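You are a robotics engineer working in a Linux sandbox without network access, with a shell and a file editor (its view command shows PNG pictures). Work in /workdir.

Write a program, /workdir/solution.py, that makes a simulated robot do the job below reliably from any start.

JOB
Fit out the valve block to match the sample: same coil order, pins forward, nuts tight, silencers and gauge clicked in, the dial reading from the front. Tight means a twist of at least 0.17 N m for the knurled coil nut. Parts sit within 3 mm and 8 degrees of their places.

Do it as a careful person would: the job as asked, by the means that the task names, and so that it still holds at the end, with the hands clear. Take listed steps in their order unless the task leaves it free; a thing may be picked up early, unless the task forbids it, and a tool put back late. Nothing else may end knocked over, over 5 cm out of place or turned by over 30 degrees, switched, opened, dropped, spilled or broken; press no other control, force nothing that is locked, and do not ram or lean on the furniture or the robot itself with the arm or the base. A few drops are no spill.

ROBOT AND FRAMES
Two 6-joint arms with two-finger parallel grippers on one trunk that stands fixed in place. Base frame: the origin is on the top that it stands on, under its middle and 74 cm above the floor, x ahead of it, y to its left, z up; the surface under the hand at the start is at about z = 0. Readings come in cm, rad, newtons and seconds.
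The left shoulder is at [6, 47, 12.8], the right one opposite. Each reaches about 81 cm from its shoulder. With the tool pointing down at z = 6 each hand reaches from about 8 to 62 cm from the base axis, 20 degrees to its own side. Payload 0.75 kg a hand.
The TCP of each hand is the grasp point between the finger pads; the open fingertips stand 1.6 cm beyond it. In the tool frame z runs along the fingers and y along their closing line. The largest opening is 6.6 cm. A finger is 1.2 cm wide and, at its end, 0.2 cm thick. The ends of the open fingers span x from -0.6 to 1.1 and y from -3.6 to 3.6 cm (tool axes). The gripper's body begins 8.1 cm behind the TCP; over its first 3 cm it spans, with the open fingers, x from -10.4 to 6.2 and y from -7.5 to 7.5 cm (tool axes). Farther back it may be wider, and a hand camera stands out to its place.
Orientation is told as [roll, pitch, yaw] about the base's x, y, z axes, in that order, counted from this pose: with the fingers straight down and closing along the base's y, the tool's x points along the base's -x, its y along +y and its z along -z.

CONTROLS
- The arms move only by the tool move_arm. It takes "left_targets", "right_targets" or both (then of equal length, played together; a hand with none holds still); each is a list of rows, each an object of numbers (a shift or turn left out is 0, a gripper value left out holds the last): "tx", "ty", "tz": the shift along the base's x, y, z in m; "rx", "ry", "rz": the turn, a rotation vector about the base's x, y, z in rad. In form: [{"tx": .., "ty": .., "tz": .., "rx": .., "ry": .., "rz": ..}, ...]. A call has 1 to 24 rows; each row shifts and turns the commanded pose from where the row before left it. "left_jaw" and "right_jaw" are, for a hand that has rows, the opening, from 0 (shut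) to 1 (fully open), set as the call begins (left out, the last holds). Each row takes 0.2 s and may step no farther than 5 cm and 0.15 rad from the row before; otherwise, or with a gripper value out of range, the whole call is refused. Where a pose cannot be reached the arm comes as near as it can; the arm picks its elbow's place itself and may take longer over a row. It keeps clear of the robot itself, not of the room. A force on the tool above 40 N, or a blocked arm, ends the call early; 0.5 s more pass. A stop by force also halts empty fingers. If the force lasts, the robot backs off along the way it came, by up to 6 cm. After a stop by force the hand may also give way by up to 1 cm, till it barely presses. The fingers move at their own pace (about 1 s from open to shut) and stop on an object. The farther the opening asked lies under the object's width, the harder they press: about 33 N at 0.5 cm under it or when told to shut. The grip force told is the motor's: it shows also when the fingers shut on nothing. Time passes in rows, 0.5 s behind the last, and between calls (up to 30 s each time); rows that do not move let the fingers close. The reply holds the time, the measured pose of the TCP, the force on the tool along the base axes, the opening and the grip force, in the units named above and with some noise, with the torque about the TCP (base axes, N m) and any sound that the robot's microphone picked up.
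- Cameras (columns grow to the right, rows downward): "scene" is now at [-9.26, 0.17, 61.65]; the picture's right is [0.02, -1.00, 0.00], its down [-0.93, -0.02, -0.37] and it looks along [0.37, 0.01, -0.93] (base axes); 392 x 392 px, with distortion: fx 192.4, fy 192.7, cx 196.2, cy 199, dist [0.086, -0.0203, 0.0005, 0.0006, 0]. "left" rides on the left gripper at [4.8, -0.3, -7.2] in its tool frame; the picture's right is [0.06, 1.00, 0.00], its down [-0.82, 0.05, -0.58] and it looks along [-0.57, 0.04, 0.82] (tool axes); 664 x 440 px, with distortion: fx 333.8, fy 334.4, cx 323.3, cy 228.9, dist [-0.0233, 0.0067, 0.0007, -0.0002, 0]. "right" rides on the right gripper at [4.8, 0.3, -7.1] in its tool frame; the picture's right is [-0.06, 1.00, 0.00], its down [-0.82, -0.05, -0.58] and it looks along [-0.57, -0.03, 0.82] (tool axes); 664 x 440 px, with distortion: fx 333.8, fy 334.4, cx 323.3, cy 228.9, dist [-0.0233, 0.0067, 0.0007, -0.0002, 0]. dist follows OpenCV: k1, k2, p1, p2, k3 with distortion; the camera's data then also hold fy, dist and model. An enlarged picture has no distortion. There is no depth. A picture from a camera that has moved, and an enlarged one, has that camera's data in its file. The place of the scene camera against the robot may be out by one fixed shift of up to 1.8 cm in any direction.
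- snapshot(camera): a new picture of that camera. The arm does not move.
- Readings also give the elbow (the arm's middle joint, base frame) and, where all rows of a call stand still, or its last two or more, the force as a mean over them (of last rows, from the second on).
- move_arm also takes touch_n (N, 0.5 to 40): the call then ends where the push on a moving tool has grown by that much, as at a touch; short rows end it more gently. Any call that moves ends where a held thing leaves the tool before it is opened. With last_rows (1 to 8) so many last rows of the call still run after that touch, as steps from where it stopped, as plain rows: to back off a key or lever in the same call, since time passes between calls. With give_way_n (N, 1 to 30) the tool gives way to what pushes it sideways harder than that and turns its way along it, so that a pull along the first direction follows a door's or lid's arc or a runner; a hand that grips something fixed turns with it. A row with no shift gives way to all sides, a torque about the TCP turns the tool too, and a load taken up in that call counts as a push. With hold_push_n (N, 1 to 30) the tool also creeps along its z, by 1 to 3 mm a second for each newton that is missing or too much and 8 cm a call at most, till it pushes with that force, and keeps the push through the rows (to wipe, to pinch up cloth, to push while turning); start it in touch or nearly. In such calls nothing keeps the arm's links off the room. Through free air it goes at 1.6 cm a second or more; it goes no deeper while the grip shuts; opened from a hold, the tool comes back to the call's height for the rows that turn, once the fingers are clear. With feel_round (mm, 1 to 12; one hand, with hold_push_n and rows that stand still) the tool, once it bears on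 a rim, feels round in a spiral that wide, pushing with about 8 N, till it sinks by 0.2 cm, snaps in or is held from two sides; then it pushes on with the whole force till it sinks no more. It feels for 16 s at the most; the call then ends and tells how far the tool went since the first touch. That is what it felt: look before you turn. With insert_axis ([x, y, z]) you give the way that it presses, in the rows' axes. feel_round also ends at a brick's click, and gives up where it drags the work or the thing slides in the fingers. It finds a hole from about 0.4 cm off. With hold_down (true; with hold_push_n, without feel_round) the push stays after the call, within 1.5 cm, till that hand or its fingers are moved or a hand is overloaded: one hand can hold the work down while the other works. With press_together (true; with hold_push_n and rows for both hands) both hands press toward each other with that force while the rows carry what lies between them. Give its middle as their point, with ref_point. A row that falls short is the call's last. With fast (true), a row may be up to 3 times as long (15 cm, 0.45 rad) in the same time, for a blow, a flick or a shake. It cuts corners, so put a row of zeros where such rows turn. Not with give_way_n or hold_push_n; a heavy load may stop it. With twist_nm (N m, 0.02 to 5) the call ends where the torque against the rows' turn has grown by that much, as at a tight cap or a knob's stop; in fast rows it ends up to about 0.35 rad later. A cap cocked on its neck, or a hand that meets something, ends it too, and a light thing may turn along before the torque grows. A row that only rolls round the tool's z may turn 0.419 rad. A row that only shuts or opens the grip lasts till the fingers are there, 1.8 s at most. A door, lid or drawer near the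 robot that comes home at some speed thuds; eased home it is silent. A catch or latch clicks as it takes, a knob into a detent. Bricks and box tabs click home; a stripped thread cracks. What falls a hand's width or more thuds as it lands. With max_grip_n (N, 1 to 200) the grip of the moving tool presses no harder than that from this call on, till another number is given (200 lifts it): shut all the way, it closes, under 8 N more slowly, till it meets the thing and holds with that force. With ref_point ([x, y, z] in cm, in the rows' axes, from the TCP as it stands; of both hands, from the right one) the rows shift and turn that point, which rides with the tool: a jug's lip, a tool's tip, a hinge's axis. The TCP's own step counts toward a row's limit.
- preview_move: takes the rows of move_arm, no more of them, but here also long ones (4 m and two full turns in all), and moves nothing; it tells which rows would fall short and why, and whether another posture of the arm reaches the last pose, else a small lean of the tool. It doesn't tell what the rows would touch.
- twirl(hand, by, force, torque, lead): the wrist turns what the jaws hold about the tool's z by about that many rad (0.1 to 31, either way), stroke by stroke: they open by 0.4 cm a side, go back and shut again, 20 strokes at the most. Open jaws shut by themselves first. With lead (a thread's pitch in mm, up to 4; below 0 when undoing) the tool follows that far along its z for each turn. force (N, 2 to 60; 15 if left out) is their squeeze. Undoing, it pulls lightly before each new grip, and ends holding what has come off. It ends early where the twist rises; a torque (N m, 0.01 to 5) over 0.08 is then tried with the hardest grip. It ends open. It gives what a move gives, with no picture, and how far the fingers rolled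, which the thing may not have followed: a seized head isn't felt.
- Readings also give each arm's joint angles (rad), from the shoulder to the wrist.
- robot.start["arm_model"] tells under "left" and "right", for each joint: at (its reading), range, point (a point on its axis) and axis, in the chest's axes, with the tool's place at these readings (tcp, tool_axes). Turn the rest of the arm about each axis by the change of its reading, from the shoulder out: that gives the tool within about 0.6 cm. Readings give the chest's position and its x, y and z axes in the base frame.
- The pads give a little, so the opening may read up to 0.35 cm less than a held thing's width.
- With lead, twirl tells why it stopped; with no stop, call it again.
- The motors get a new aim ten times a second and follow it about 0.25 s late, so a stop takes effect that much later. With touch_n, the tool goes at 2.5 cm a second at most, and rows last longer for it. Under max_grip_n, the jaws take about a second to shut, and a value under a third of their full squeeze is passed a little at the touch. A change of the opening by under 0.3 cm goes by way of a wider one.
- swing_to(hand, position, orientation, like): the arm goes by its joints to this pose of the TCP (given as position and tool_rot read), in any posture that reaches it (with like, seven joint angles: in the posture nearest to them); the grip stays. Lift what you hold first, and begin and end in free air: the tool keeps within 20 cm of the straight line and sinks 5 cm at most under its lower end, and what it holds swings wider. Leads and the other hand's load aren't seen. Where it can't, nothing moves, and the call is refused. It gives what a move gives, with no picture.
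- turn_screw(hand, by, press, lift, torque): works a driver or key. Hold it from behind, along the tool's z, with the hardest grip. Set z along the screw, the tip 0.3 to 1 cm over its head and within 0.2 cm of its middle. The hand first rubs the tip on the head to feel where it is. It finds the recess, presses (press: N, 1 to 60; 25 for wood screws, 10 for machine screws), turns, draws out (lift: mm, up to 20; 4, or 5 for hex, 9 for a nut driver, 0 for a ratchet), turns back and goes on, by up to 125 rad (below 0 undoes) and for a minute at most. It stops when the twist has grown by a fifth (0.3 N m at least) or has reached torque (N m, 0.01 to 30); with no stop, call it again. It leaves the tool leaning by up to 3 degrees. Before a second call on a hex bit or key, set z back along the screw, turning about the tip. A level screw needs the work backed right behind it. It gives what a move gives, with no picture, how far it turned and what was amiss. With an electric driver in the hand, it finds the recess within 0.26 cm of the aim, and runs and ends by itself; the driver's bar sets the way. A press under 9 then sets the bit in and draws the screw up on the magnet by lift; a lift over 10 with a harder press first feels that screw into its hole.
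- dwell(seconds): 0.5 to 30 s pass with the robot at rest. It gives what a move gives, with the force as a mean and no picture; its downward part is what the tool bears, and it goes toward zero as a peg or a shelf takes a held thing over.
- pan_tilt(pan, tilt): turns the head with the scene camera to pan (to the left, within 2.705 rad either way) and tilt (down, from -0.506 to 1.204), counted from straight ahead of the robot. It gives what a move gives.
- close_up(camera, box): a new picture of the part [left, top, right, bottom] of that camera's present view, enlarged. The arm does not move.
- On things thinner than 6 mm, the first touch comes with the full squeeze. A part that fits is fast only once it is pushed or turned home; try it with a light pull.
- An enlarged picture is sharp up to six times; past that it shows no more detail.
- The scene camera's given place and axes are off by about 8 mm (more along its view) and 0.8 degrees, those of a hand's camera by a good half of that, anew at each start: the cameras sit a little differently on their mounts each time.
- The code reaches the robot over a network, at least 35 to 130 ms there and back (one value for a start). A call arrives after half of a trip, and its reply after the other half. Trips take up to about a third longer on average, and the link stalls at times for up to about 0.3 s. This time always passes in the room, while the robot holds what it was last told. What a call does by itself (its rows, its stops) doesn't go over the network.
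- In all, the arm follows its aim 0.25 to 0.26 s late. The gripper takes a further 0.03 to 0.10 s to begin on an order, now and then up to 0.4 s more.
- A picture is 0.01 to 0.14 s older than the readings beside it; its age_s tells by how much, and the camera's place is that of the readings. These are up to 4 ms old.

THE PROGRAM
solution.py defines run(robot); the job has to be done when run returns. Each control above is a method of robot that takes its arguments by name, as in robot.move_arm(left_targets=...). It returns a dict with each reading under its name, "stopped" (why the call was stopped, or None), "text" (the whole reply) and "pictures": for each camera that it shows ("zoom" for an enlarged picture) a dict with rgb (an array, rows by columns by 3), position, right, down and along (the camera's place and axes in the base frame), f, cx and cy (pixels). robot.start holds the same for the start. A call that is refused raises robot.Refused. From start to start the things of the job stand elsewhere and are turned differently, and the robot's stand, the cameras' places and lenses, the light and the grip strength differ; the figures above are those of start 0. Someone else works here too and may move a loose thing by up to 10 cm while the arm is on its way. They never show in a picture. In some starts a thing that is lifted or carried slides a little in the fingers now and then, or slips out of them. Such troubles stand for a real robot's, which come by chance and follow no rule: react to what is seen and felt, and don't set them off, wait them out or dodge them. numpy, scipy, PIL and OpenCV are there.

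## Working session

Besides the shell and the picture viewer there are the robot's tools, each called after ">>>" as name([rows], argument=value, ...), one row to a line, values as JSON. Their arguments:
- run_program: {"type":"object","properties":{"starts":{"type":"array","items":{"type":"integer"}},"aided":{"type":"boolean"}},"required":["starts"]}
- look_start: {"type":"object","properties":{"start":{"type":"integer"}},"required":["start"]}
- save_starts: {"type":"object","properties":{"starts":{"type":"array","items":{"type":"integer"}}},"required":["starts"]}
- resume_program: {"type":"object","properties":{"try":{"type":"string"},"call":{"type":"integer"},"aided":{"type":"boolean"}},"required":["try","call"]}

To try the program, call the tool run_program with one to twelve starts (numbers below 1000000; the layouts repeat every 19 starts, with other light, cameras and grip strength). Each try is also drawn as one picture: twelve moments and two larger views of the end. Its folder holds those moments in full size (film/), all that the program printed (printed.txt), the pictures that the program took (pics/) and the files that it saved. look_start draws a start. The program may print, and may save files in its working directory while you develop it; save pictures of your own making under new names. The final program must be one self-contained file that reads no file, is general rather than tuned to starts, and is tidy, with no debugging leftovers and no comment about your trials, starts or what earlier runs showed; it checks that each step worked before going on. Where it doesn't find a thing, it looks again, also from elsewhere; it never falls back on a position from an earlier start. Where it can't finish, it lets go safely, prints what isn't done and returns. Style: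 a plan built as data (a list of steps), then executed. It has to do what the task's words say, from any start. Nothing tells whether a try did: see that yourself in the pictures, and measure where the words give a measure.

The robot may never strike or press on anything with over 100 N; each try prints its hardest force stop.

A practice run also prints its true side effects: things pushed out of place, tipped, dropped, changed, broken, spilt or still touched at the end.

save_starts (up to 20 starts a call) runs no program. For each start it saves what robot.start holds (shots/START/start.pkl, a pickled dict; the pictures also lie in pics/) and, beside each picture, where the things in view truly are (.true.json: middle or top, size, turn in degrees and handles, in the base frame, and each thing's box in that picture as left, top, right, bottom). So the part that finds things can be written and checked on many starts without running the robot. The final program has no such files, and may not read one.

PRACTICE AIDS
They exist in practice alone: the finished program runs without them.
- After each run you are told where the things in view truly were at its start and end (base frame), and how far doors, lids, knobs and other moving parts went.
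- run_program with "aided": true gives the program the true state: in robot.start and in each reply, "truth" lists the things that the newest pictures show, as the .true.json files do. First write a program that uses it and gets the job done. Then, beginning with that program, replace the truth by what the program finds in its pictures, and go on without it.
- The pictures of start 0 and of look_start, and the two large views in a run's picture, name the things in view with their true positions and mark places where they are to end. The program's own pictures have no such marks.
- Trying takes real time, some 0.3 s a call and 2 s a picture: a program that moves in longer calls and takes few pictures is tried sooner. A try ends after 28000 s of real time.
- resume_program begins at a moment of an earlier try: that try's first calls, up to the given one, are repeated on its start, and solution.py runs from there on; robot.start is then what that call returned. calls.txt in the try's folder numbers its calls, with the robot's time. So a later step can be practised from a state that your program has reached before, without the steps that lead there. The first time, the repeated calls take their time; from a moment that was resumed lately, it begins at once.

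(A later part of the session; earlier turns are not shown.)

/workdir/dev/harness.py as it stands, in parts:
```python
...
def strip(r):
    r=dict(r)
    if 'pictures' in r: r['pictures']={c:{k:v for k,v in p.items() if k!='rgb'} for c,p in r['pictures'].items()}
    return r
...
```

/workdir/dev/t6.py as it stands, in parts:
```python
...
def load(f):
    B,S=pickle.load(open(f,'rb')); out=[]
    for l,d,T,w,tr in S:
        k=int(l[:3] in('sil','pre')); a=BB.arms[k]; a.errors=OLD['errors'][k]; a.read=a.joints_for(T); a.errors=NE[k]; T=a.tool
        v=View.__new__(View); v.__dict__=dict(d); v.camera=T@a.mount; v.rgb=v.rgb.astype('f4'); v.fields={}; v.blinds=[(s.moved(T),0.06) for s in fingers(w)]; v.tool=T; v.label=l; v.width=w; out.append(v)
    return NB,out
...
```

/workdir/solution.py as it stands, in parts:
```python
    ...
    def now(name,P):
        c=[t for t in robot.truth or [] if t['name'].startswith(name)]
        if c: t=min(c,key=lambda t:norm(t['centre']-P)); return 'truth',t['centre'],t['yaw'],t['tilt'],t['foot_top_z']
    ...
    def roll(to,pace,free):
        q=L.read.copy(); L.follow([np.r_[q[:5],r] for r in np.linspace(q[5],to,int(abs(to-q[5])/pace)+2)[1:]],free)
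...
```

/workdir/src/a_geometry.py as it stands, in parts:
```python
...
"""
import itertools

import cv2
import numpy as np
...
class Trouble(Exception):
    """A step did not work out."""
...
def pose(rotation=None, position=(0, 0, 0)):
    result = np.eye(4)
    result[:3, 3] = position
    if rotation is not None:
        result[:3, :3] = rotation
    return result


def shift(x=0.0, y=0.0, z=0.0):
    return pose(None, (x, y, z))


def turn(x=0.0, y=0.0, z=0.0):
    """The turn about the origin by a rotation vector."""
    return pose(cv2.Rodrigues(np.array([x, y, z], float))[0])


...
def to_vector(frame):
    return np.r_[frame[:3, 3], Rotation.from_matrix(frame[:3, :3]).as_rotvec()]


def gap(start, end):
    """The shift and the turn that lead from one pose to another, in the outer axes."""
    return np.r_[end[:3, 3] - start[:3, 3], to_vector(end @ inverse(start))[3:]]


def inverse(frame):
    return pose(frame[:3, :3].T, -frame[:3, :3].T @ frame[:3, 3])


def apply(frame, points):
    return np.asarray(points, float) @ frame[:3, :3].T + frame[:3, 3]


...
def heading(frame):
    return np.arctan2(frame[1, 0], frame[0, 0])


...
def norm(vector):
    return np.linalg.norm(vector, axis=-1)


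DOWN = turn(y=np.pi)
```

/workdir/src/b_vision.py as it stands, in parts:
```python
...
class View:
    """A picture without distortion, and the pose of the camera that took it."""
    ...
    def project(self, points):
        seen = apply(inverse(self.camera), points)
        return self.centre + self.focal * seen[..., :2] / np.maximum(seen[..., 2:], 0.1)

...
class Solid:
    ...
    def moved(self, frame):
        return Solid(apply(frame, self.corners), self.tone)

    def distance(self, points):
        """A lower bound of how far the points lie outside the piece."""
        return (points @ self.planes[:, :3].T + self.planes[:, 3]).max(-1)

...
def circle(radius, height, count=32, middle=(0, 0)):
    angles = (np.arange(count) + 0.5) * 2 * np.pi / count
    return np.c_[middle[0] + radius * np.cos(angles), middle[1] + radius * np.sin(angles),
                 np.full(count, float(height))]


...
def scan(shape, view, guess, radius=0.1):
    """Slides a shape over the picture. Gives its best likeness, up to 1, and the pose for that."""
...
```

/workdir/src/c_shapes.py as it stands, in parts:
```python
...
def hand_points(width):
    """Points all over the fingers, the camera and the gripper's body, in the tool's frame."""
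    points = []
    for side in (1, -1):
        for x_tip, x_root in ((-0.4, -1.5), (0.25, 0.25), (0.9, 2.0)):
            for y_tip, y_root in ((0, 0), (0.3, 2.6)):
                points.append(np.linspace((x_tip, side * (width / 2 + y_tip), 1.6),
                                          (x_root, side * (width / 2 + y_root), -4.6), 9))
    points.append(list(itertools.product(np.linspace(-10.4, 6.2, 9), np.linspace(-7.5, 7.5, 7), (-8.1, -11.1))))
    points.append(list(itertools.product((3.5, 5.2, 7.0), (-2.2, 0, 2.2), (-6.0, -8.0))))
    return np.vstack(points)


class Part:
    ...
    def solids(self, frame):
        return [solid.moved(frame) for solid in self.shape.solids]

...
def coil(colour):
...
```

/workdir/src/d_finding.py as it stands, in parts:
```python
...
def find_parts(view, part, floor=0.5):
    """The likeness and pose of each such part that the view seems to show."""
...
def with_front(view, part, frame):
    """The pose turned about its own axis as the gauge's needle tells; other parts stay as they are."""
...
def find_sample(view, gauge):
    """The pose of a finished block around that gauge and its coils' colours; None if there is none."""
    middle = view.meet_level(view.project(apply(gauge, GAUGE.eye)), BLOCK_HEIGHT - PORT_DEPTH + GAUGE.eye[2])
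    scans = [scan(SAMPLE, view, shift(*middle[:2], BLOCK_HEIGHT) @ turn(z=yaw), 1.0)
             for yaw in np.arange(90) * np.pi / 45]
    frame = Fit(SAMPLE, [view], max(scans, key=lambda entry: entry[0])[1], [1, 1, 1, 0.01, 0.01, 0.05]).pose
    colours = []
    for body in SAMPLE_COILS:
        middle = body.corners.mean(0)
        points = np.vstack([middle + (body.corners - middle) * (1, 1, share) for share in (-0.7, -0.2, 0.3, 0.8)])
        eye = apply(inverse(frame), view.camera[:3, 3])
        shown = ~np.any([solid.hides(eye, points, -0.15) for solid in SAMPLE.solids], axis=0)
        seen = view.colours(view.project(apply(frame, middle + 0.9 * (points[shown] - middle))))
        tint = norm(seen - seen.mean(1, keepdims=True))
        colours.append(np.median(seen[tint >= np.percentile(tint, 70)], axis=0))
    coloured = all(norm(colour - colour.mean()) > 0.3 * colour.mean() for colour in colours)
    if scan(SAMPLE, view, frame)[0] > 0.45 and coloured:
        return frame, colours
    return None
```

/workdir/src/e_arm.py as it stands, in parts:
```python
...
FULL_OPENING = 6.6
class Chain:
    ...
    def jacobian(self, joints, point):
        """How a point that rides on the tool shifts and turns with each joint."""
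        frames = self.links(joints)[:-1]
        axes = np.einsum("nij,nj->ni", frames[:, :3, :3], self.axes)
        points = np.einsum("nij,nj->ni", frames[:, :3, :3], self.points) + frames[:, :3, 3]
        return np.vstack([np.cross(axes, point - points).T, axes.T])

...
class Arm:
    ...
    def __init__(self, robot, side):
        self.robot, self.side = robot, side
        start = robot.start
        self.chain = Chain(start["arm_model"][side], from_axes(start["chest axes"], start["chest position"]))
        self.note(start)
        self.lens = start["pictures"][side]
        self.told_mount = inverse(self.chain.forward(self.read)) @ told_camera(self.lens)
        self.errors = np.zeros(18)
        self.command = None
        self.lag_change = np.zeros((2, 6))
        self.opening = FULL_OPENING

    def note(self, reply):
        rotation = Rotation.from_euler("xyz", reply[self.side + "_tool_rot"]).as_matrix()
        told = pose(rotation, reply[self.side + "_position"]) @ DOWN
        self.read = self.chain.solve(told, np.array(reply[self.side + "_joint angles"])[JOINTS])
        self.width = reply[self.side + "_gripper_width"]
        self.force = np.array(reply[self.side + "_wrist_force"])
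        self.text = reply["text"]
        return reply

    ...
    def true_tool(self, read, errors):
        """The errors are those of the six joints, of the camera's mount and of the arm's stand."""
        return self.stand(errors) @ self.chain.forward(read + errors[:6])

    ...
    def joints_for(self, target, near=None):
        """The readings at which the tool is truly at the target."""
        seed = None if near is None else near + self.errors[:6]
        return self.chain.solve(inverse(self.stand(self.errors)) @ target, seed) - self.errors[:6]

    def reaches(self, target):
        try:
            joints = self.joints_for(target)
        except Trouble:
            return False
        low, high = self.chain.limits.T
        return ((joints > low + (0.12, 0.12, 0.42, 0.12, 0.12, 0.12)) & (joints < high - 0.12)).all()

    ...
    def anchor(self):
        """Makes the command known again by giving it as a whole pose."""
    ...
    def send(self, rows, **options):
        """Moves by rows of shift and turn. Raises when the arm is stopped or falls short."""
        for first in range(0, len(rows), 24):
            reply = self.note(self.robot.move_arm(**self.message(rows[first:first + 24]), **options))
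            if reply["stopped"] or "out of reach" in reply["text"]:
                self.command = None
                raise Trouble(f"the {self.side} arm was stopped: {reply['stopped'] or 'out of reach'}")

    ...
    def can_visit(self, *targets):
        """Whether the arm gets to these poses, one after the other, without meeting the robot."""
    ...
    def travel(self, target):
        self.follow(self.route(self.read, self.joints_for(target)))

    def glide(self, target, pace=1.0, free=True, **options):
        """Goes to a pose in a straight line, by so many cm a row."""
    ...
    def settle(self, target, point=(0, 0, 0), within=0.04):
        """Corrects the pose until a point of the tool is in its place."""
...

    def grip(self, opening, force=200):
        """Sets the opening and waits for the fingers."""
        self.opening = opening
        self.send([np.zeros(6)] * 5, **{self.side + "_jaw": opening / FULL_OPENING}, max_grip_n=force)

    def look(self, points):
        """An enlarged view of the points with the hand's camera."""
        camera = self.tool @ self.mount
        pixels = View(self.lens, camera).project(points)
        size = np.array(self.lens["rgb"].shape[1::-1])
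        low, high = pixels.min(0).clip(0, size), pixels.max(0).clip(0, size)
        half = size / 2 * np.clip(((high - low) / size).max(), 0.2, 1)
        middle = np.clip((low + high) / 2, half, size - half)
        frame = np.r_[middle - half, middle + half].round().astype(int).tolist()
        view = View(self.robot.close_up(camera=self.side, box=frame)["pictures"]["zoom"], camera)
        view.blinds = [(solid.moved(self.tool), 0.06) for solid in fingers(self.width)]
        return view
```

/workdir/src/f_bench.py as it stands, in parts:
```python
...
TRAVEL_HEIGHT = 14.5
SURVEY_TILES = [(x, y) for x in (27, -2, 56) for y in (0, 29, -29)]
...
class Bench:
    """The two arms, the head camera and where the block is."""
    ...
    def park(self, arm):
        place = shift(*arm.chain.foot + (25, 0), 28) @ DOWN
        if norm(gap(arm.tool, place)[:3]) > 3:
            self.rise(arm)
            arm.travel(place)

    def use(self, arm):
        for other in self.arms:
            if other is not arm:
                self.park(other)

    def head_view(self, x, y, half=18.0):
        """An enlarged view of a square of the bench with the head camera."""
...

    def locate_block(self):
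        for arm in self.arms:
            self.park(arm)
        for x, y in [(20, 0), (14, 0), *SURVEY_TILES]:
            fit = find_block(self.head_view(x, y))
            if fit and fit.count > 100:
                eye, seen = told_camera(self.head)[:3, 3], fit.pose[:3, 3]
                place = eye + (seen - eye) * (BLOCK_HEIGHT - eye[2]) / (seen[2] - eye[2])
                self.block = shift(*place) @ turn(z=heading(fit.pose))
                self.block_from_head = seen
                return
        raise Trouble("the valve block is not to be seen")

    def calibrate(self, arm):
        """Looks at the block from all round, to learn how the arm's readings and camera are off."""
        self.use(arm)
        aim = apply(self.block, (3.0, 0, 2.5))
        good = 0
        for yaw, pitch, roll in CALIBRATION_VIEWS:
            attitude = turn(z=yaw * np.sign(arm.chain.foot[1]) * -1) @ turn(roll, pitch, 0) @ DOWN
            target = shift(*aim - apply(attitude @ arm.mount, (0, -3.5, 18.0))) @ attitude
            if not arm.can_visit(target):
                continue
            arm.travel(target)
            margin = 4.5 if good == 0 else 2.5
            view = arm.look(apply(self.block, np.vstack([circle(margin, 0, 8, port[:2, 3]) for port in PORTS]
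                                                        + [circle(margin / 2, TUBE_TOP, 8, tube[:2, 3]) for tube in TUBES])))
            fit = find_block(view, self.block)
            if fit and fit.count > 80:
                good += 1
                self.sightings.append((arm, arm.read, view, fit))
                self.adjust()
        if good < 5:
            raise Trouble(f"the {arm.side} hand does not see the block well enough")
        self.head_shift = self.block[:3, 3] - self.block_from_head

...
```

```bash
cd /workdir; sed -i 's/norm(colour - colour.mean()) > 0.3 \* colour.mean() for colour in colours/norm(colour - colour.mean()) > 0.2 * colour.mean() for colour in colours/' src/d_finding.py
python - <<'E'
s=open('src/e_arm.py').read()
s=s.replace('''        self.text = reply["text"]
''','''        self.twist = abs(reply[self.side + "_wrist_torque"][2])
        self.text = reply["text"]
''')
s=s.replace('''    def grip(self, opening''','''    def roll(self, angle, pace=0.4):
        """Turns the last joint alone, to that reading."""
        if self.command is None:
            self.anchor()
        count = int(abs(angle - self.command[5]) / pace) + 1
        axis = self.chain.jacobian(self.command, np.zeros(3))[3:, 5]
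        self.send([np.r_[0, 0, 0, axis * (angle - self.command[5]) / count]] * count + [np.zeros(6)])
        self.command = np.r_[self.command[:5], angle]

    def grip(self, opening''')
s=s.replace('''        self.opening = opening
''','').replace('''        self.opening = FULL_OPENING
''','')
s=s.replace('''    def look(self, points):
        """An enlarged view of the points with the hand's camera."""
        camera = self.tool @ self.mount
        pixels = View(self.lens, camera).project(points)
''','''    def look(self, points, margin=0.0):
        """An enlarged view of the points, and so many cm around them, with the hand's camera."""
        camera = self.tool @ self.mount
        around = margin * np.vstack([camera[:3, :2].T, -camera[:3, :2].T])
        pixels = View(self.lens, camera).project(np.reshape(points, (-1, 1, 3)) + around).reshape(-1, 2)
''')
open('src/e_arm.py','w').write(s)
s=open('src/f_bench.py').read()
s=s.replace('''            margin = 4.5 if good == 0 else 2.5
            view = arm.look(apply(self.block, np.vstack([circle(margin, 0, 8, port[:2, 3]) for port in PORTS]
                                                        + [circle(margin / 2, TUBE_TOP, 8, tube[:2, 3]) for tube in TUBES])))
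''','''            view = arm.look(apply(self.block, np.vstack(BLOCK.marks)[:, :3]), 1.2 if good else 3.5)
''')
open('src/f_bench.py','w').write(s)
E
cat > src/g_job.py <<'E'
# ---------------------------------------------------------------------------- the job

Step = namedtuple("Step", "name part seat entry fasten")
Move = namedtuple("Move", "arm grasp goal")
LEANS = [(0,), (0.25, -0.25), (0.5, -0.5), (0.785, -0.785)]
SPINS = [turn(z=index * np.pi / 8) for index in range(16)]
FINGER_ROOM = 1.5
FEEL_AROUND = [(0, 0), (0.12, 0), (-0.12, 0), (0, 0.12), (0, -0.12), (0.25, 0), (-0.25, 0)]
ON_A_LEVEL = [1.0, 1.0, 1.0, 0.015, 0.015, 0.2]


def is_upright(frame):
    return frame[2, 2] > 0.97


def raised(tool):
    """The tool drawn back along its fingers and lifted to the height for travel."""
    back = tool @ shift(z=-3)
    return shift(z=max(TRAVEL_HEIGHT - back[2, 3], 0)) @ back


def grasps(part, frame, lean):
    """Poses of the tool in the part's frame at which the fingers close along a level line."""
    spins = SPINS if part.is_round else SPINS[::8]
    if not is_upright(frame):
        spins = [turn(z=np.arctan2(*frame[2, 1::-1])) @ spin for spin in SPINS[::8]]
    shorts = [part.short] if lean == 0 else [part.short, 1.15]
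    return [shift(z=part.hold) @ spin @ turn(y=lean) @ DOWN @ shift(z=-short) for spin in spins for short in shorts]


class Job:
    """Finds the parts, carries them to the block and fastens them."""

    def __init__(self, robot):
        self.bench = Bench(robot)
        self.fixed = [POLE]
        self.blinds = []
        self.fitted = []
        self.loose = []
        self.kinds = [NUT, SILENCER, GAUGE]
        self.load = None

    # ------------------------------------------------------------------------ looking

    def prepare(self):
        """Finds the block, calibrates the arms and reads the sample. Gives its coils in their order."""
        bench = self.bench
        bench.locate_block()
        for arm in bench.arms:
            bench.calibrate(arm)
        self.fixed += [solid.moved(bench.block) for solid in [BLOCK_BODY, *BLOCK.solids, *map(TUBE.moved, TUBES)]]
        views = list(bench.overview())
        sample, colours = self.read_sample(views)
        self.fixed.append(SAMPLE_ROOM.moved(sample))
        self.blinds = [(solid.moved(sample), 0.7) for solid in SAMPLE.solids]
        coils = [coil(colour) for colour in colours]
        self.kinds += coils
        self.survey(views)
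        return coils

    def read_sample(self, views):
        for view in itertools.chain(views, self.bench.other_views()):
            for likeness, gauge in find_parts(view, GAUGE):
                if likeness > 0.45:
                    sample = (find_sample(self.bench.head_view(*gauge[:2, 3], 14), gauge)
                              or find_sample(view, gauge))
                    if sample:
                        return sample
        raise Trouble("the sample is not to be seen")

    def mask(self, view):
        """Keeps the sample and what is fitted already from being taken for loose parts."""
        view.blinds += self.blinds + [(solid, 0.3) for part, frame in self.fitted for solid in part.solids(frame)]
        return view

    def survey(self, views):
        found = [(likeness, part, frame) for view in map(self.mask, views) for part in self.kinds
                 for likeness, frame in find_parts(view, part) if likeness > 0.5]
        self.loose = []
        for _, part, frame in sorted(found, key=lambda entry: -entry[0]):
            middle = apply(frame, part.eye)
            if all(norm((middle - apply(place, other.eye))[:2]) > 2.2 for other, place in self.loose):
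                self.loose.append((part, frame))

    def find(self, part):
        """The pose of such a part as a hand's camera sees it from close by."""
        for views in ([], self.bench.overview(), self.bench.other_views()):
            views = list(views)
            if views:
                self.survey(views)
            for _ in range(3):
                index = next((index for index, entry in enumerate(self.loose) if entry[0] is part), None)
                frame = index is not None and self.inspect(*self.loose.pop(index))
                if frame is not None and frame is not False:
                    return frame
        raise Trouble(f"no {part.name} is to be found")

    def inspect(self, part, guess):
        """Looks at the place from above; the pose of the part near it, or None."""
        middle = apply(guess, part.eye)
        pointing = heading(guess) if part.has_front else 0
        views = [(arm, shift(*middle[:2], TRAVEL_HEIGHT + 1) @ turn(z=pointing) @ spin @ turn(y=lean) @ DOWN)
                 for arm in self.bench.arms for spin in SPINS[::2] for lean in (0, 0.3)]
        rated = [(self.strain(arm, tool, 3.0, self.fixed) + 3 * norm(tool[:2, 2]), arm, tool) for arm, tool in views]
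        for strain, arm, tool in sorted(rated, key=lambda entry: entry[0])[:6]:
            if strain < np.inf and arm.can_visit(raised(arm.tool), tool):
                self.bench.go(arm, tool)
                view = self.mask(arm.look(middle, 5.5))
                found = [entry for floor in (0.4, 2.3, 5.2) for entry in find_parts(view, part, floor)
                         if norm((apply(entry[1], part.eye) - middle)[:2]) < 4]
                fits = [self.match(view, part, frame) for _, frame in sorted(found, key=lambda entry: -entry[0])[:3]]
                likeness, frame = max(fits, key=lambda entry: entry[0], default=(0, None))
                return frame if likeness > 0.55 else None
        return None

    @staticmethod
    def match(view, part, guess, radius=0.3, spread=ON_A_LEVEL, axes=np.eye(4)):
        """The likeness and exact pose of a part that is near the guess."""
        frame = Fit(part.shape, [view], scan(part.shape, view, guess, radius)[1], spread, axes=axes).pose
        return scan(part.shape, view, frame)[0], with_front(view, part, frame)

    def sight(self, arm, part, guess, radius=0.8):
        """The pose of a part that should be near the guess."""
        likeness, frame = self.match(arm.look(apply(guess, part.shape.corners), radius), part, guess, radius)
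        if likeness < 0.45:
            raise Trouble(f"the {part.name} is not where it was")
        return frame

    def sight_load(self, arm, view):
        """Finds out how the part lies in the fingers now."""
        part, held = self.load
        pivot = shift(*apply(held, (0, 0, part.hold)))
        spread = np.array([0.5, 0.1, 0.5, 0.01, 0.004, 0.01])
        steady = self.match(view, part, arm.tool @ held, 0.8, spread, arm.tool)
        swung = max((self.match(view, part, arm.tool @ pivot @ turn(y=angle) @ inverse(pivot) @ held, 0.8,
                                spread * (1, 1, 1, 1, 40, 1), arm.tool) for angle in (0, 0.2, -0.2, 0.4, -0.4)),
                    key=lambda entry: entry[0])
        likeness, frame = swung if swung[0] > steady[0] + 0.03 else steady
        if likeness < 0.35:
            raise Trouble(f"the {part.name} is not to be seen in the fingers")
        self.load = part, inverse(arm.tool) @ frame

    # ------------------------------------------------------------------------ choosing a grasp

    def obstacles(self, loose=True):
        return self.fixed + [solid for part, frame in self.fitted + self.loose * loose for solid in part.solids(frame)]

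    @staticmethod
    def strain(arm, tool, opening, obstacles, floor=0.0):
        """How awkward a pose of the tool is; infinite where it is out of reach or lacks room."""
        points = apply(tool, hand_points(opening))
        if tool[2, 2] > -0.6 or points[:, 2].min() < floor + 0.1:
            return np.inf
        room = min(solid.distance(points).min() for solid in obstacles)
        if room < 0.1 or not (arm.reaches(tool) and arm.reaches(raised(tool))):
            return np.inf
        joints = arm.joints_for(tool)
        return 2 * max(1 - room, 0) + 0.1 * joints[5] ** 2 + max(0.9 - joints[2], 0)

    def moves(self, part, frame, goal, any_turn):
        """The ways in which one hand can take the part to the goal, the easiest first."""
        opening = part.width + FINGER_ROOM
        floor = apply(frame, part.shape.corners)[:, 2].min() + PORT_DEPTH * (part.has_stem and is_upright(frame))
        around_part, around_goal, known = self.obstacles(), self.obstacles(False), {}
        for leans in LEANS:
            rated = []
            for arm, lean in itertools.product(self.bench.arms, leans):
                for grasp in grasps(part, frame, lean):
                    taking = self.strain(arm, frame @ grasp, opening, around_part, floor)
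                    for end in [goal @ spin for spin in SPINS[:16 if any_turn else 1] if taking < np.inf]:
                        key = (arm.side, *(end @ grasp).round(2).flat)
                        if key not in known:
                            known[key] = self.strain(arm, end @ grasp, opening, around_goal)
                        short = norm(grasp[:3, 3] - (0, 0, part.hold))
                        rated.append((taking + known[key] + short, Move(arm, grasp, end)))
            yield from (move for strain, move in sorted(rated, key=lambda entry: entry[0])[:40] if strain < np.inf)

    def choose(self, part, frame, goal, any_turn):
        for move in self.moves(part, frame, goal, any_turn):
            start, end = frame @ move.grasp, move.goal @ move.grasp
            if move.arm.can_visit(raised(move.arm.tool), raised(start), start, raised(start), raised(end), end):
                return move
        return None

    # ------------------------------------------------------------------------ carrying

    def take(self, part, frame, move):
        arm = move.arm
        self.bench.go(arm, raised(frame @ move.grasp))
        arm.grip(part.width + FINGER_ROOM)
        arm.glide(frame @ move.grasp @ shift(z=-3), 1.5)
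        for back in (1.0, 0.0):
            arm.glide(frame @ move.grasp @ shift(z=-back))
            seen = self.sight(arm, part, frame)
            frame = seen if part.has_front or not is_upright(seen) else seen @ turn(z=heading(inverse(seen) @ frame))
        arm.settle(frame @ move.grasp, within=0.07)
        arm.grip(0)
        if abs(arm.width + 0.1 - part.width) > 0.25:
            raise Trouble(f"the fingers did not close on the {part.name}")
        held = inverse(arm.tool) @ frame
        self.load = part, shift(y=-held[1, 3]) @ held
        arm.glide(shift(z=2.5) @ arm.tool, 0.6)
        self.bench.rise(arm)

    def check_load(self, arm):
        part = self.load[0]
        if arm.width < part.width - 0.6:
            self.load = None
            raise Trouble(f"the {part.name} slipped out of the fingers")

    def aim(self, arm, goal, entry):
        """Holds the part over the goal and looks at both. Gives the goal as the hand sees it."""
        part, held = self.load
        over = shift(z=entry + (4.0 if part is GAUGE else 2.2)) @ goal @ inverse(held)
        self.bench.go(arm, shift(z=max(TRAVEL_HEIGHT - over[2, 3], 0)) @ over)
        arm.glide(over)
        self.check_load(arm)
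        view = arm.look(np.vstack([apply(arm.tool @ held, part.shape.corners), apply(goal, circle(4, entry))]), 0.8)
        self.sight_load(arm, view)
        view.blinds += [(solid, 0.15) for kind, frame in self.fitted + [(part, arm.tool @ self.load[1])]
                        for solid in kind.solids(frame)]
        fit = Fit(BLOCK, [view], self.bench.block, [0.15] * 3 + [0.004] * 3, 0.25)
        seen = fit.pose @ inverse(self.bench.block) @ goal if fit.support > 0.7 and fit.count > 15 else goal
        self.bench.report(part, fit, goal, self.load[1], held)
        return seen

    def put(self, arm, goal, entry):
        """Lowers the part to the goal. It begins to enter its hole or tube that far above it."""
        goal = self.aim(arm, goal, entry)
        held = self.load[1]

        def tool_at(height, offset):
            return shift(*(arm.tool[:2, :2] @ offset), height) @ goal @ inverse(held)

        def height():
            return (arm.tool @ held)[2, 3] - goal[2, 3]

        for offset in FEEL_AROUND if entry else FEEL_AROUND[:1]:
            arm.glide(tool_at(entry + 0.25, offset), 0.6)
            arm.settle(tool_at(entry + 0.25, offset), held[:3, 3])
            self.check_load(arm)
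            for _ in range(2):
                arm.glide(tool_at(max(entry - 0.9, -0.3), offset), 0.3, free=False)
                if height() < max(entry - min(0.45, 0.35 * entry), 0.2):
                    return tool_at(0, offset)
        raise Trouble(f"the {self.load[0].name} does not go into its place")

    def let_go(self, arm):
        arm.grip(min(arm.width + FINGER_ROOM, FULL_OPENING))
        self.load = None
        arm.glide(arm.tool @ shift(z=-3), 0.8)
        self.bench.rise(arm)

    def bring(self, step):
        """Takes a part to its seat, by way of a resting place if no one hand can. The hand holds on."""
        part, block = step.part, self.bench.block
        frame, seat = self.find(part), block @ step.seat
        move = self.choose(part, frame, seat, not part.has_front)
        if move is None:
            places = [block @ place for place in (PORT_SEATS if part.has_stem else LEDGES)]
            for place in places:
                free = all(norm(gap(place, other)[:3]) > 1 for _, other in self.fitted)
                move = free and any(self.moves(part, place, seat, not part.has_front)) and self.choose(
                    part, frame, place, part.is_round)
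                if move:
                    break
            else:
                raise Trouble(f"neither hand can take the {part.name} to its place")
            self.take(part, frame, move)
            move.arm.glide(self.put(move.arm, move.goal, PORT_DEPTH * part.has_stem), 0.4, free=False)
            self.let_go(move.arm)
            frame = self.sight(move.arm, part, move.goal)
            move = self.choose(part, frame, seat, not part.has_front)
            if move is None:
                raise Trouble(f"neither hand can take the {part.name} on")
        self.take(part, frame, move)
        return move.arm, self.put(move.arm, move.goal, step.entry)

    # ------------------------------------------------------------------------ fastening

    def slide_home(self, step, arm, seated):
        arm.glide(shift(z=-0.3) @ seated, 0.5, free=False)
        self.let_go(arm)
        return arm

    def free_roll(self, arm, tool):
        """The readings between which the last joint can turn with the tool there."""
        joints = arm.joints_for(tool)
        free = []
        for end in (-2.8, 2.8):
            for angle in np.linspace(end, joints[5], 8):
                sweep = [arm.true_tool(np.r_[joints[:5], value], arm.errors) for value in np.linspace(joints[5], angle, 5)]
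                if arm.can_visit(*sweep):
                    break
            free.append(angle)
        return free

    def screw_down(self, step, arm, seated):
        seat = self.bench.block @ step.seat
        arm.grip(NUT.width + 1.0)
        self.load = None

        def on_axis():
            return shift(*seat[:3, 3]) @ shift(z=NUT.hold + NUT.short) @ turn(z=heading(arm.tool @ DOWN)) @ DOWN

        arm.glide(on_axis(), 0.3)
        clockwise = int(np.sign(arm.chain.axes[5] @ arm.chain.tool[:3, 2]))
        first, last = self.free_roll(arm, on_axis())[::clockwise]
        turned = 0.0
        while turned < 12 * 2 * np.pi:
            arm.roll(first)
            arm.settle(on_axis(), within=0.06)
            arm.grip(0, 15)
            arm.roll(last - 0.7 * clockwise, 0.3)
            turned += abs(last - first) - 0.7
            self.bench.trace(arm, 'stroke')
            if arm.twist > 0.13 or turned > 7.5 * 2 * np.pi:
                arm.grip(0, 27)
                twists = []
                for angle in np.linspace(last - 0.6 * clockwise, last, 6):
                    arm.roll(angle, 0.06)
                    twists.append(arm.twist)
                self.bench.trace(arm, twists)
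                if max(twists) > 0.26:
                    self.let_go(arm)
                    return arm
            arm.grip(NUT.width + 1.0)
        raise Trouble("the nut does not get tight")

    def click_in(self, step, arm, seated):
        for depth in np.arange(0, 2.6, 0.3):
            arm.glide(shift(z=-depth) @ seated, 0.3, free=False)
            self.bench.trace(arm, ('push', depth, gap(seated, arm.tool)[:3]))
            if "click" in arm.text or arm.force[2] > 30:
                break
        for rise in (0, 0.4, 0.8):
            arm.glide(shift(z=rise) @ seated, 0.3, free=False)
            self.bench.trace(arm, ('pull', rise, gap(seated, arm.tool)[:3]))
        arm.glide(seated, 0.3, free=False)
        self.let_go(arm)
        return arm

    def perform(self, step):
        arm = getattr(self, step.fasten)(step, *self.bring(step))
        seat = self.bench.block @ step.seat
        frame = self.sight(arm, step.part, seat)
        error = gap(seat, frame)
        self.bench.trace(arm, ('check', step.name, error))
        self.fitted.append((step.part, seat))


def make_plan(coils):
    sides = ("left", "middle", "right")
    return ([Step(f"{side} coil", part, seat, TUBE_TOP - VALVE_TOP, "slide_home")
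             for side, part, seat in zip(sides, coils, COIL_SEATS)]
            + [Step(f"{side} nut", NUT, seat, TUBE_TOP - COIL_TOP, "screw_down") for side, seat in zip(sides, NUT_SEATS)]
            + [Step("left silencer", SILENCER, PORT_SEATS[0], PORT_DEPTH, "click_in"),
               Step("right silencer", SILENCER, PORT_SEATS[2], PORT_DEPTH, "click_in"),
               Step("gauge", GAUGE, PORT_SEATS[1], PORT_DEPTH, "click_in")])


def run(robot):
    job = Job(robot)
    for step in make_plan(job.prepare()):
        try:
            job.perform(step)
        except Trouble as trouble:
            print(f"Not done: {step.name} ({trouble})")
            for arm in job.bench.arms:
                arm.grip(5.5)
                job.bench.rise(arm)
    for arm in job.bench.arms:
        job.bench.park(arm)
E
python - <<'E'
s=open('/workdir/src/f_bench.py').read()
s=s.replace('''    def use(self, arm):
        for other in self.arms:
            if other is not arm:
                self.park(other)
''','''    def go(self, arm, tool):
        """Takes a hand to a pose high above the bench, with the other one out of the way."""
        for other in self.arms:
            if other is not arm:
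                self.park(other)
        self.rise(arm)
        arm.travel(tool)
''').replace('''        self.use(arm)
''','').replace('''            arm.travel(target)
            view''','''            self.go(arm, target)
            view''')
s=s.replace('''    def locate_block(self):
        for arm in self.arms:
            self.park(arm)
''','''    def overview(self):
        """Views of the whole bench with the head camera."""
        for arm in self.arms:
            self.park(arm)
        for x, y in SURVEY_TILES:
            yield self.head_view(x, y)

    def other_views(self):
        """Views from high above with the hands' cameras."""
        for x, y in itertools.product((32, 15, 48, -2), (38, 19, 0, -19, -38)):
            for arm, yaw in itertools.product(self.arms, (0, np.pi)):
                camera = shift(x, y, 36) @ turn(z=yaw + np.pi / 2) @ DOWN
                tool = camera @ shift(y=4) @ turn(x=-0.25) @ inverse(arm.mount)
                if arm.can_visit(tool):
                    self.go(arm, tool)
                    yield arm.look((x, y, 0), 16)
                    break

    def locate_block(self):
        for arm in self.arms:
            self.park(arm)
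''')
open('/workdir/src/f_bench.py','w').write(s)
s=open('/workdir/src/a_geometry.py').read()
s=s.replace("import itertools\n","import itertools\nfrom collections import namedtuple\n")
open('/workdir/src/a_geometry.py','w').write(s)
E
cat > dev/probe.py <<'E'
# development wrapper: logs calls, prints traces; appended after the sources
import pickle,traceback,sys,time
np.set_printoptions(precision=2,suppress=True,linewidth=200)
def _strip(r):
    r=dict(r)
    if 'pictures' in r: r['pictures']={c:{k:v for k,v in p.items() if k!='rgb'} for c,p in r['pictures'].items()}
    return r
_SKIP=('left_','right_','chest','clock','head pan','truth','left joints','right joints')
_out=open('trace.txt','w') if '_QUIET' not in globals() else sys.stdout
def _p(*a): print(len(_L.log),*a,file=_out,flush=True)
class _Logged:
    def __init__(s,robot): s._r=robot; s.start=robot.start; s.Refused=robot.Refused; s.log=[]
    def __getattr__(s,name):
        f=getattr(s._r,name)
        def call(**k):
            r=f(**k); s.log.append((name,k,_strip(r)))
            if name not in('close_up','snapshot','preview_move'):
                x=[l[:170] for l in r['text'].split('\n') if not l.startswith(_SKIP) and l.strip()]
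                if x: _p('   TEXT',name,x)
            return r
        return call
def _trace(s,arm,what): _p('   ',what,'F',arm.force,'tw',arm.twist,'w',arm.width)
def _report(s,part,fit,goal,new,old): _p('    aim block',fit.count,round(fit.support,2),gap(goal,fit.pose@inverse(s.block)@goal)*[1,1,1,57,57,57],'held',to_vector(DOWN@new)*[1,1,1,57,57,57],'change',gap(old,new)*[1,1,1,57,57,57])
Bench.trace=_trace; Bench.report=_report
def _short(x):
    if isinstance(x,np.ndarray) and x.shape==(4,4): return str(to_vector(x if x[2,2]>-0.5 else x@DOWN)*[1,1,1,57.3,57.3,57.3])
    if isinstance(x,Part): return x.name
    if isinstance(x,Arm): return x.side
    if isinstance(x,Step): return x.name
    if isinstance(x,(tuple,list)): return '('+', '.join(map(_short,x))+')'
    if isinstance(x,float): return '%.2f'%x
    if isinstance(x,(View,Job,Bench)): return ''
    return str(x)
def _wrap(cls,name,before=False):
    f=cls.__dict__[name]; static=isinstance(f,staticmethod); f=getattr(cls,name)
    def g(*a,**k):
        if before: _p(name,_short(a[1:]),'cpu %.0f'%time.process_time())
        try: r=f(*a,**k)
        except Trouble as t: _p(' ',name,'TROUBLE',t); raise
        if not before: _p(' ',name,_short(a[1:4]),'->',_short(r))
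        return r
    setattr(cls,name,staticmethod(g) if static else g)
for _n in ('inspect','choose','sight','put','free_roll','read_sample'):
    if _n in Job.__dict__ and _n!='read_sample': _wrap(Job,_n)
_wrap(Job,'perform',True)
_survey=Job.survey
def _sv(s,v): _survey(s,v); _p('  survey',[(p.name,f[:2,3].round(1).tolist(),round(f[2,2])) for p,f in s.loose]); _p('  block',_short(s.bench.block),'shift',s.bench.head_shift)
Job.survey=_sv
_run=run
def run(robot):
    global _L
    _L=_Logged(robot); t0=time.time()
    try: _run(_L)
    except Exception: traceback.print_exc(file=sys.stdout)
    print('calls',len(_L.log),'real %.0f cpu %.0f'%(time.time()-t0,time.process_time()))
    pickle.dump(dict(start=_strip(robot.start),log=_L.log),open('log.pkl','wb'))
E
cat > build.sh <<'E'
#!/bin/bash
cd /workdir; cat src/[a-z]_*.py > solution.py
[ "$1" = final ] || cat dev/probe.py >> solution.py
python -m pyflakes solution.py 2>/dev/null; python -c "import ast;ast.parse(open('solution.py').read())"; wc -l solution.py
E
chmod +x build.sh; ./build.sh; cat > dev/t11.py <<'E'
import sys,pickle,time,json; sys.path.insert(0,'dev')
from lib import *
class R:
    start=pickle.load(open('shots/0/start.pkl','rb'))
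    def preview_move(**k): return {}
J=Job(R); b=J.bench; b.block=shift(21.8,-3.27,2.4); J.fixed+=[s.moved(b.block) for s in [BLOCK_BODY,*BLOCK.solids,*map(TUBE.moved,TUBES)]]
C=coil(np.array([40,90,40.]))
def show(part,frame,goal,any_turn):
    t=time.time(); m=J.choose(part,frame,b.block@goal,any_turn); print(part.name,m and (m.arm.side,to_vector(frame@m.grasp@DOWN),to_vector(m.goal@m.grasp@DOWN)),round(time.time()-t,1))
for s in COIL_SEATS: show(C,shift(16.8,23.7,.8)@turn(z=.75),s,False)
show(C,b.block@LEDGES[0],COIL_SEATS[2],False)
for s in NUT_SEATS: show(NUT,shift(11,20,.8),s,True)
for s in PORT_SEATS[::2]: show(SILENCER,shift(26.7,-21,.7),s,True); show(SILENCER,shift(26.7,-21,0)@turn(z=3.7)@SILENCER.rests[1],s,True)
show(GAUGE,shift(24,-31,.7)@turn(z=-.28),PORT_SEATS[1],False)
E
python dev/t11.py
```

```text
1313 solution.py
coil ('left', array([16.8 , 23.7 ,  3.2 ,  0.  , -0.  ,  0.75]), array([28.4 ,  1.93,  7.6 ,  0.  , -0.  ,  0.  ])) 0.1
coil ('left', array([16.8 , 23.7 ,  3.2 ,  0.  , -0.  ,  0.75]), array([28.4 , -3.27,  7.6 ,  0.  , -0.  ,  0.  ])) 0.1
coil ('left', array([16.59 , 23.504,  3.127,  0.595,  0.234, -2.33 ]), array([28.112, -8.47 ,  7.527, -0.777,  0.   ,  3.044])) 0.6
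coil ('right', array([22.  , -0.17,  4.8 ,  0.  , -0.  ,  0.  ]), array([28.4 , -8.47,  7.6 ,  0.  , -0.  ,  0.  ])) 0.1
nut ('left', array([11.   , 20.   ,  2.7  , -0.   , -0.   , -1.571]), array([28.4  ,  1.93 , 10.1  , -0.   , -0.   , -1.178])) 0.5
nut ('left', array([11.   , 20.   ,  2.7  , -0.   , -0.   , -1.571]), array([28.4  , -3.27 , 10.1  , -0.   , -0.   , -1.178])) 0.5
nut ('left', array([11.   , 20.285,  2.764, -0.196, -0.196, -1.562]), array([28.291, -8.207, 10.164, -0.147, -0.22 , -1.172])) 1.6
silencer ('right', array([ 26.7  , -21.   ,   4.5  ,   0.   ,  -0.   ,   0.785]), array([21.8  ,  2.93 ,  4.7  ,  0.   , -0.   ,  1.178])) 0.4
silencer None 0.0
silencer ('right', array([ 26.7  , -21.   ,   4.5  ,   0.   ,  -0.   ,   0.785]), array([21.8  , -9.47 ,  4.7  ,  0.   , -0.   ,  1.178])) 0.4
silencer None 0.0
gauge ('right', array([ 24.   , -31.   ,   4.7  ,   0.   ,  -0.   ,   0.505]), array([21.8  , -3.27 ,  4.9  ,  0.   , -0.   ,  0.785])) 0.4
```

```bash
cd /workdir; wc -l src/*; python - <<'E'
s=open('src/g_job.py').read()
s=s.replace("(0.785, -0.785)]","(0.785, -0.785, 0.96, -0.96)]")
s=s.replace('''    shorts = [part.short] if lean == 0 else [part.short, 1.15]
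    return [shift(z=part.hold) @ spin @ turn(y=lean) @ DOWN @ shift(z=-short) for spin in spins for short in shorts]
''','''    offsets = [(0, 0, part.short)] if lean == 0 else [(0.25, 0, max(part.short, 0.6)), (0.25, 0, 1.15)]
    return [shift(z=part.hold) @ spin @ turn(y=lean) @ DOWN @ inverse(shift(*offset))
            for spin in spins for offset in offsets]
''')
s=s.replace('''    def obstacles(self, loose=True):
        return self.fixed + [solid for part, frame in self.fitted + self.loose * loose for solid in part.solids(frame)]

''','')
s=s.replace("tool[2, 2] > -0.6","tool[2, 2] > -0.5")
s=s.replace("        return 2 * max(1 - room, 0) + 0.1 * joints[5] ** 2 + max(0.9 - joints[2], 0)",
"""        low = points[norm(points - tool[:3, 3]) > 6, 2].min()
        return 2 * max(1 - room, 0) + max(3 - low, 0) + 0.1 * joints[5] ** 2 + max(0.9 - joints[2], 0)""")
s=s.replace('''        around_part, around_goal, known = self.obstacles(), self.obstacles(False), {}
        for leans in LEANS:
''','''        obstacles = self.fixed + [solid for kind, place in self.fitted + self.loose for solid in kind.solids(place)]
        known = {}
        for leans in LEANS if may_lean else LEANS[:1]:
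''').replace("around_part","obstacles").replace("around_goal","obstacles")
s=s.replace("def moves(self, part, frame, goal, any_turn):","def moves(self, part, frame, goal, any_turn, may_lean):")
s=s.replace('''    def choose(self, part, frame, goal, any_turn):
        for move in self.moves(part, frame, goal, any_turn):''','''    def choose(self, part, frame, goal, any_turn, may_lean):
        for move in self.moves(part, frame, goal, any_turn, may_lean):''')
s=s.replace("seat, not part.has_front)","seat, *last_leg)").replace("part, frame, place, part.is_round)","part, frame, place, part.is_round, True)")
s=s.replace("        frame, seat = self.find(part), block @ step.seat\n","        frame, seat = self.find(part), block @ step.seat\n        last_leg = not part.has_front, part.has_stem\n")
open('src/g_job.py','w').write(s)
s=open('src/c_shapes.py').read()
s=s.replace("((-0.4, -1.5), (0.25, 0.25), (0.9, 2.0))","((-0.27, -1.5), (0.25, 0.25), (0.78, 2.0))").replace("(3.5, 5.2, 7.0), (-2.2, 0, 2.2), (-6.0, -8.0)","(4.0, 5.3, 6.6), (-2.2, 0, 2.2), (-6.2, -8.0)")
open('src/c_shapes.py','w').write(s)
E
sed -i 's/b.block@goal,any_turn)/b.block@goal,any_turn,part.has_stem)/' dev/t11.py; python dev/t11.py; ./build.sh
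```

```text
   80 src/a_geometry.py
  237 src/b_vision.py
   97 src/c_shapes.py
  101 src/d_finding.py
  241 src/e_arm.py
  128 src/f_bench.py
  373 src/g_job.py
 1257 total
coil ('left', array([16.8 , 23.7 ,  3.2 ,  0.  , -0.  ,  0.75]), array([28.4 ,  1.93,  7.6 ,  0.  , -0.  ,  0.  ])) 0.2
coil ('left', array([16.8 , 23.7 ,  3.2 ,  0.  , -0.  ,  0.75]), array([28.4 , -3.27,  7.6 ,  0.  , -0.  ,  0.  ])) 0.2
coil None 0.1
coil ('right', array([22.  , -0.17,  4.8 ,  0.  , -0.  ,  0.  ]), array([28.4 , -8.47,  7.6 ,  0.  , -0.  ,  0.  ])) 0.2
nut ('left', array([11.   , 20.   ,  2.7  , -0.   , -0.   , -1.571]), array([28.4  ,  1.93 , 10.1  , -0.   , -0.   , -1.178])) 0.7
nut ('left', array([11.   , 20.   ,  2.7  , -0.   , -0.   , -1.571]), array([28.4  , -3.27 , 10.1  , -0.   , -0.   , -1.178])) 0.7
nut None 0.6
silencer ('right', array([ 26.7  , -21.   ,   4.5  ,   0.   ,  -0.   ,   0.785]), array([21.8  ,  2.93 ,  4.7  ,  0.   , -0.   ,  1.178])) 0.7
silencer ('right', array([ 22.999, -23.312,   1.595,   0.782,   0.224,  -2.48 ]), array([21.494,  2.192,  5.264,  0.563, -0.843,  1.082])) 1.1
silencer ('right', array([ 26.7  , -21.   ,   4.5  ,   0.   ,  -0.   ,   0.785]), array([21.8  , -9.47 ,  4.7  ,  0.   , -0.   ,  1.178])) 0.7
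silencer ('right', array([ 22.999, -23.312,   1.595,   0.782,   0.224,  -2.48 ]), array([ 21.494, -10.208,   5.264,   0.563,  -0.843,   1.082])) 0.7
gauge ('right', array([ 24.   , -31.   ,   4.7  ,   0.   ,  -0.   ,   0.505]), array([21.8  , -3.27 ,  4.9  ,  0.   , -0.   ,  0.785])) 0.6
1314 solution.py
```

>>> run_program(starts=[0], aided=true)

```text
start 0: the program ran to its end; ended at 816 s after 485 calls; force stops 2, the hardest at 47 N; side effects: none; picture: runs/013_start0/film.png
truly, at the start (base frame, cm): green valve coil middle [16.2, 23.6, 2.3], turned -46.0 degrees; orange valve coil middle [19.1, 19.5, 2.3], turned -60.0 degrees; blue valve coil middle [13.1, 27.9, 2.3], turned -50.0 degrees; knurled coil nut middle [8.2, 24.4, 1.5], turned -54.0 degrees; knurled coil nut middle [11.2, 20.2, 1.5], turned -54.0 degrees; knurled coil nut middle [12.4, 15.7, 1.5], turned 4.0 degrees; silencer middle [26.7, -20.9, 3.2], turned -106.0 degrees; silencer middle [25.5, -25.2, 3.2], turned -106.0 degrees; pressure gauge middle [23.9, -31.0, 2.7], turned -106.0 degrees; kit board middle [24.6, -26.5, 1.1], turned -106.0 degrees; kit board middle [13.7, 21.9, 0.4], turned -54.0 degrees; green parts bin middle [55.5, -33.0, 3.8], turned -88.0 degrees
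truly, at the end (base frame, cm): green valve coil middle [27.9, 2.2, 6.7], turned -90.0 degrees; orange valve coil middle [29.1, -3.0, 6.7], turned 93.0 degrees; blue valve coil middle [21.8, 0.0, 3.9], turned -90.0 degrees; knurled coil nut middle [28.5, 2.2, 8.9], turned 22.0 degrees; knurled coil nut middle [28.5, -3.0, 9.2], turned 48.0 degrees; knurled coil nut middle [22.6, 0.7, 6.1], turned 61.0 degrees; silencer middle [21.9, 3.2, 3.5], turned -58.0 degrees; silencer middle [21.9, -9.2, 3.5], turned -78.0 degrees; pressure gauge middle [20.9, -3.8, 4.4], turned -12.0 degrees; kit board middle [24.6, -26.5, 1.1], turned -105.0 degrees; kit board middle [13.6, 21.9, 0.4], turned -54.0 degrees
Not done: middle coil (the left hand does not get to its place)
Not done: right coil (neither hand can take the coil on)
Not done: left nut (the left arm was stopped: stopped in row 12 (left hand): the held thing left the tool; the commanded pose is now the measured one)
Not done: middle nut (the left arm was stopped: stopped in row 3 (left hand): the force on the tool passed its limit at 40 N (the readings are from after the stop); the commanded pose is now the measured one)
Not done: right nut (the left arm was stopped: stopped in row 3 (left hand): the force on the tool passed its limit at 47 N (the readings are from after the stop); the commanded pose is now the measured one)
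Not done: gauge (the right hand does not get to its place)
Traceback (most recent call last):
  File "solution.py", line 1251, in run
    job.perform(step)
    ~~~~~~~~~~~^^^^^^
  File "solution.py", line 1296, in g
    try: r=f(*a,**k)
           ~^^^^^^^^
  File "solution.py", line 1229, in perform
    arm = getattr(self, step.fasten)(step, *self.bring(step))
                                            ~~~~~~~~~~^^^^^^
  File "solution.py", line 1162, in bring
    return move.arm, self.put(move.arm, move.goal, step.entry)
                     ~~~~~~~~^^^^^^^^^^^^^^^^^^^^^^^^^^^^^^^^^
  File "solution.py", line 1296, in g
    try: r=f(*a,**k)
           ~^^^^^^^^
  File "solution.py", line 1124, in put
    arm.settle(tool_at(entry + 0.25, offset), held[:3, 3])
    ~~~~~~~~~~^^^^^^^^^^^^^^^^^^^^^^^^^^^^^^^^^^^^^^^^^^^^
  File "solution.py", line 727, in settle
    raise Trouble(f"the {self.side} hand does not get to its place")
<run_path>.Trouble: the right hand does not get to its place

During handling of the above exception, another exception occurred:

Traceback (most recent call last):
  File "solution.py", line 1311, in run
    try: _run(_L)
         ~~~~^^^^
  File "solution.py", line 1255, in run
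    arm.grip(5.5)
    ~~~~~~~~^^^^^
  File "solution.py", line 740, in grip
    self.send([np.zeros(6)] * 5, **{self.side + "_jaw": opening / FULL_OPENING}, max_grip_n=force)
    ~~~~~~~~~^^^^^^^^^^^^^^^^^^^^^^^^^^^^^^^^^^^^^^^^^^^^^^^^^^^^^^^^^^^^^^^^^^^^^^^^^^^^^^^^^^^^^
  File "solution.py", line 647, in send
    raise Trouble(f"the {self.side} arm was stopped: {reply['stopped'] or 'out of reach'}")
<run_path>.Trouble: the right arm was stopped: out of reach
calls 485 real 1012 cpu 86
```

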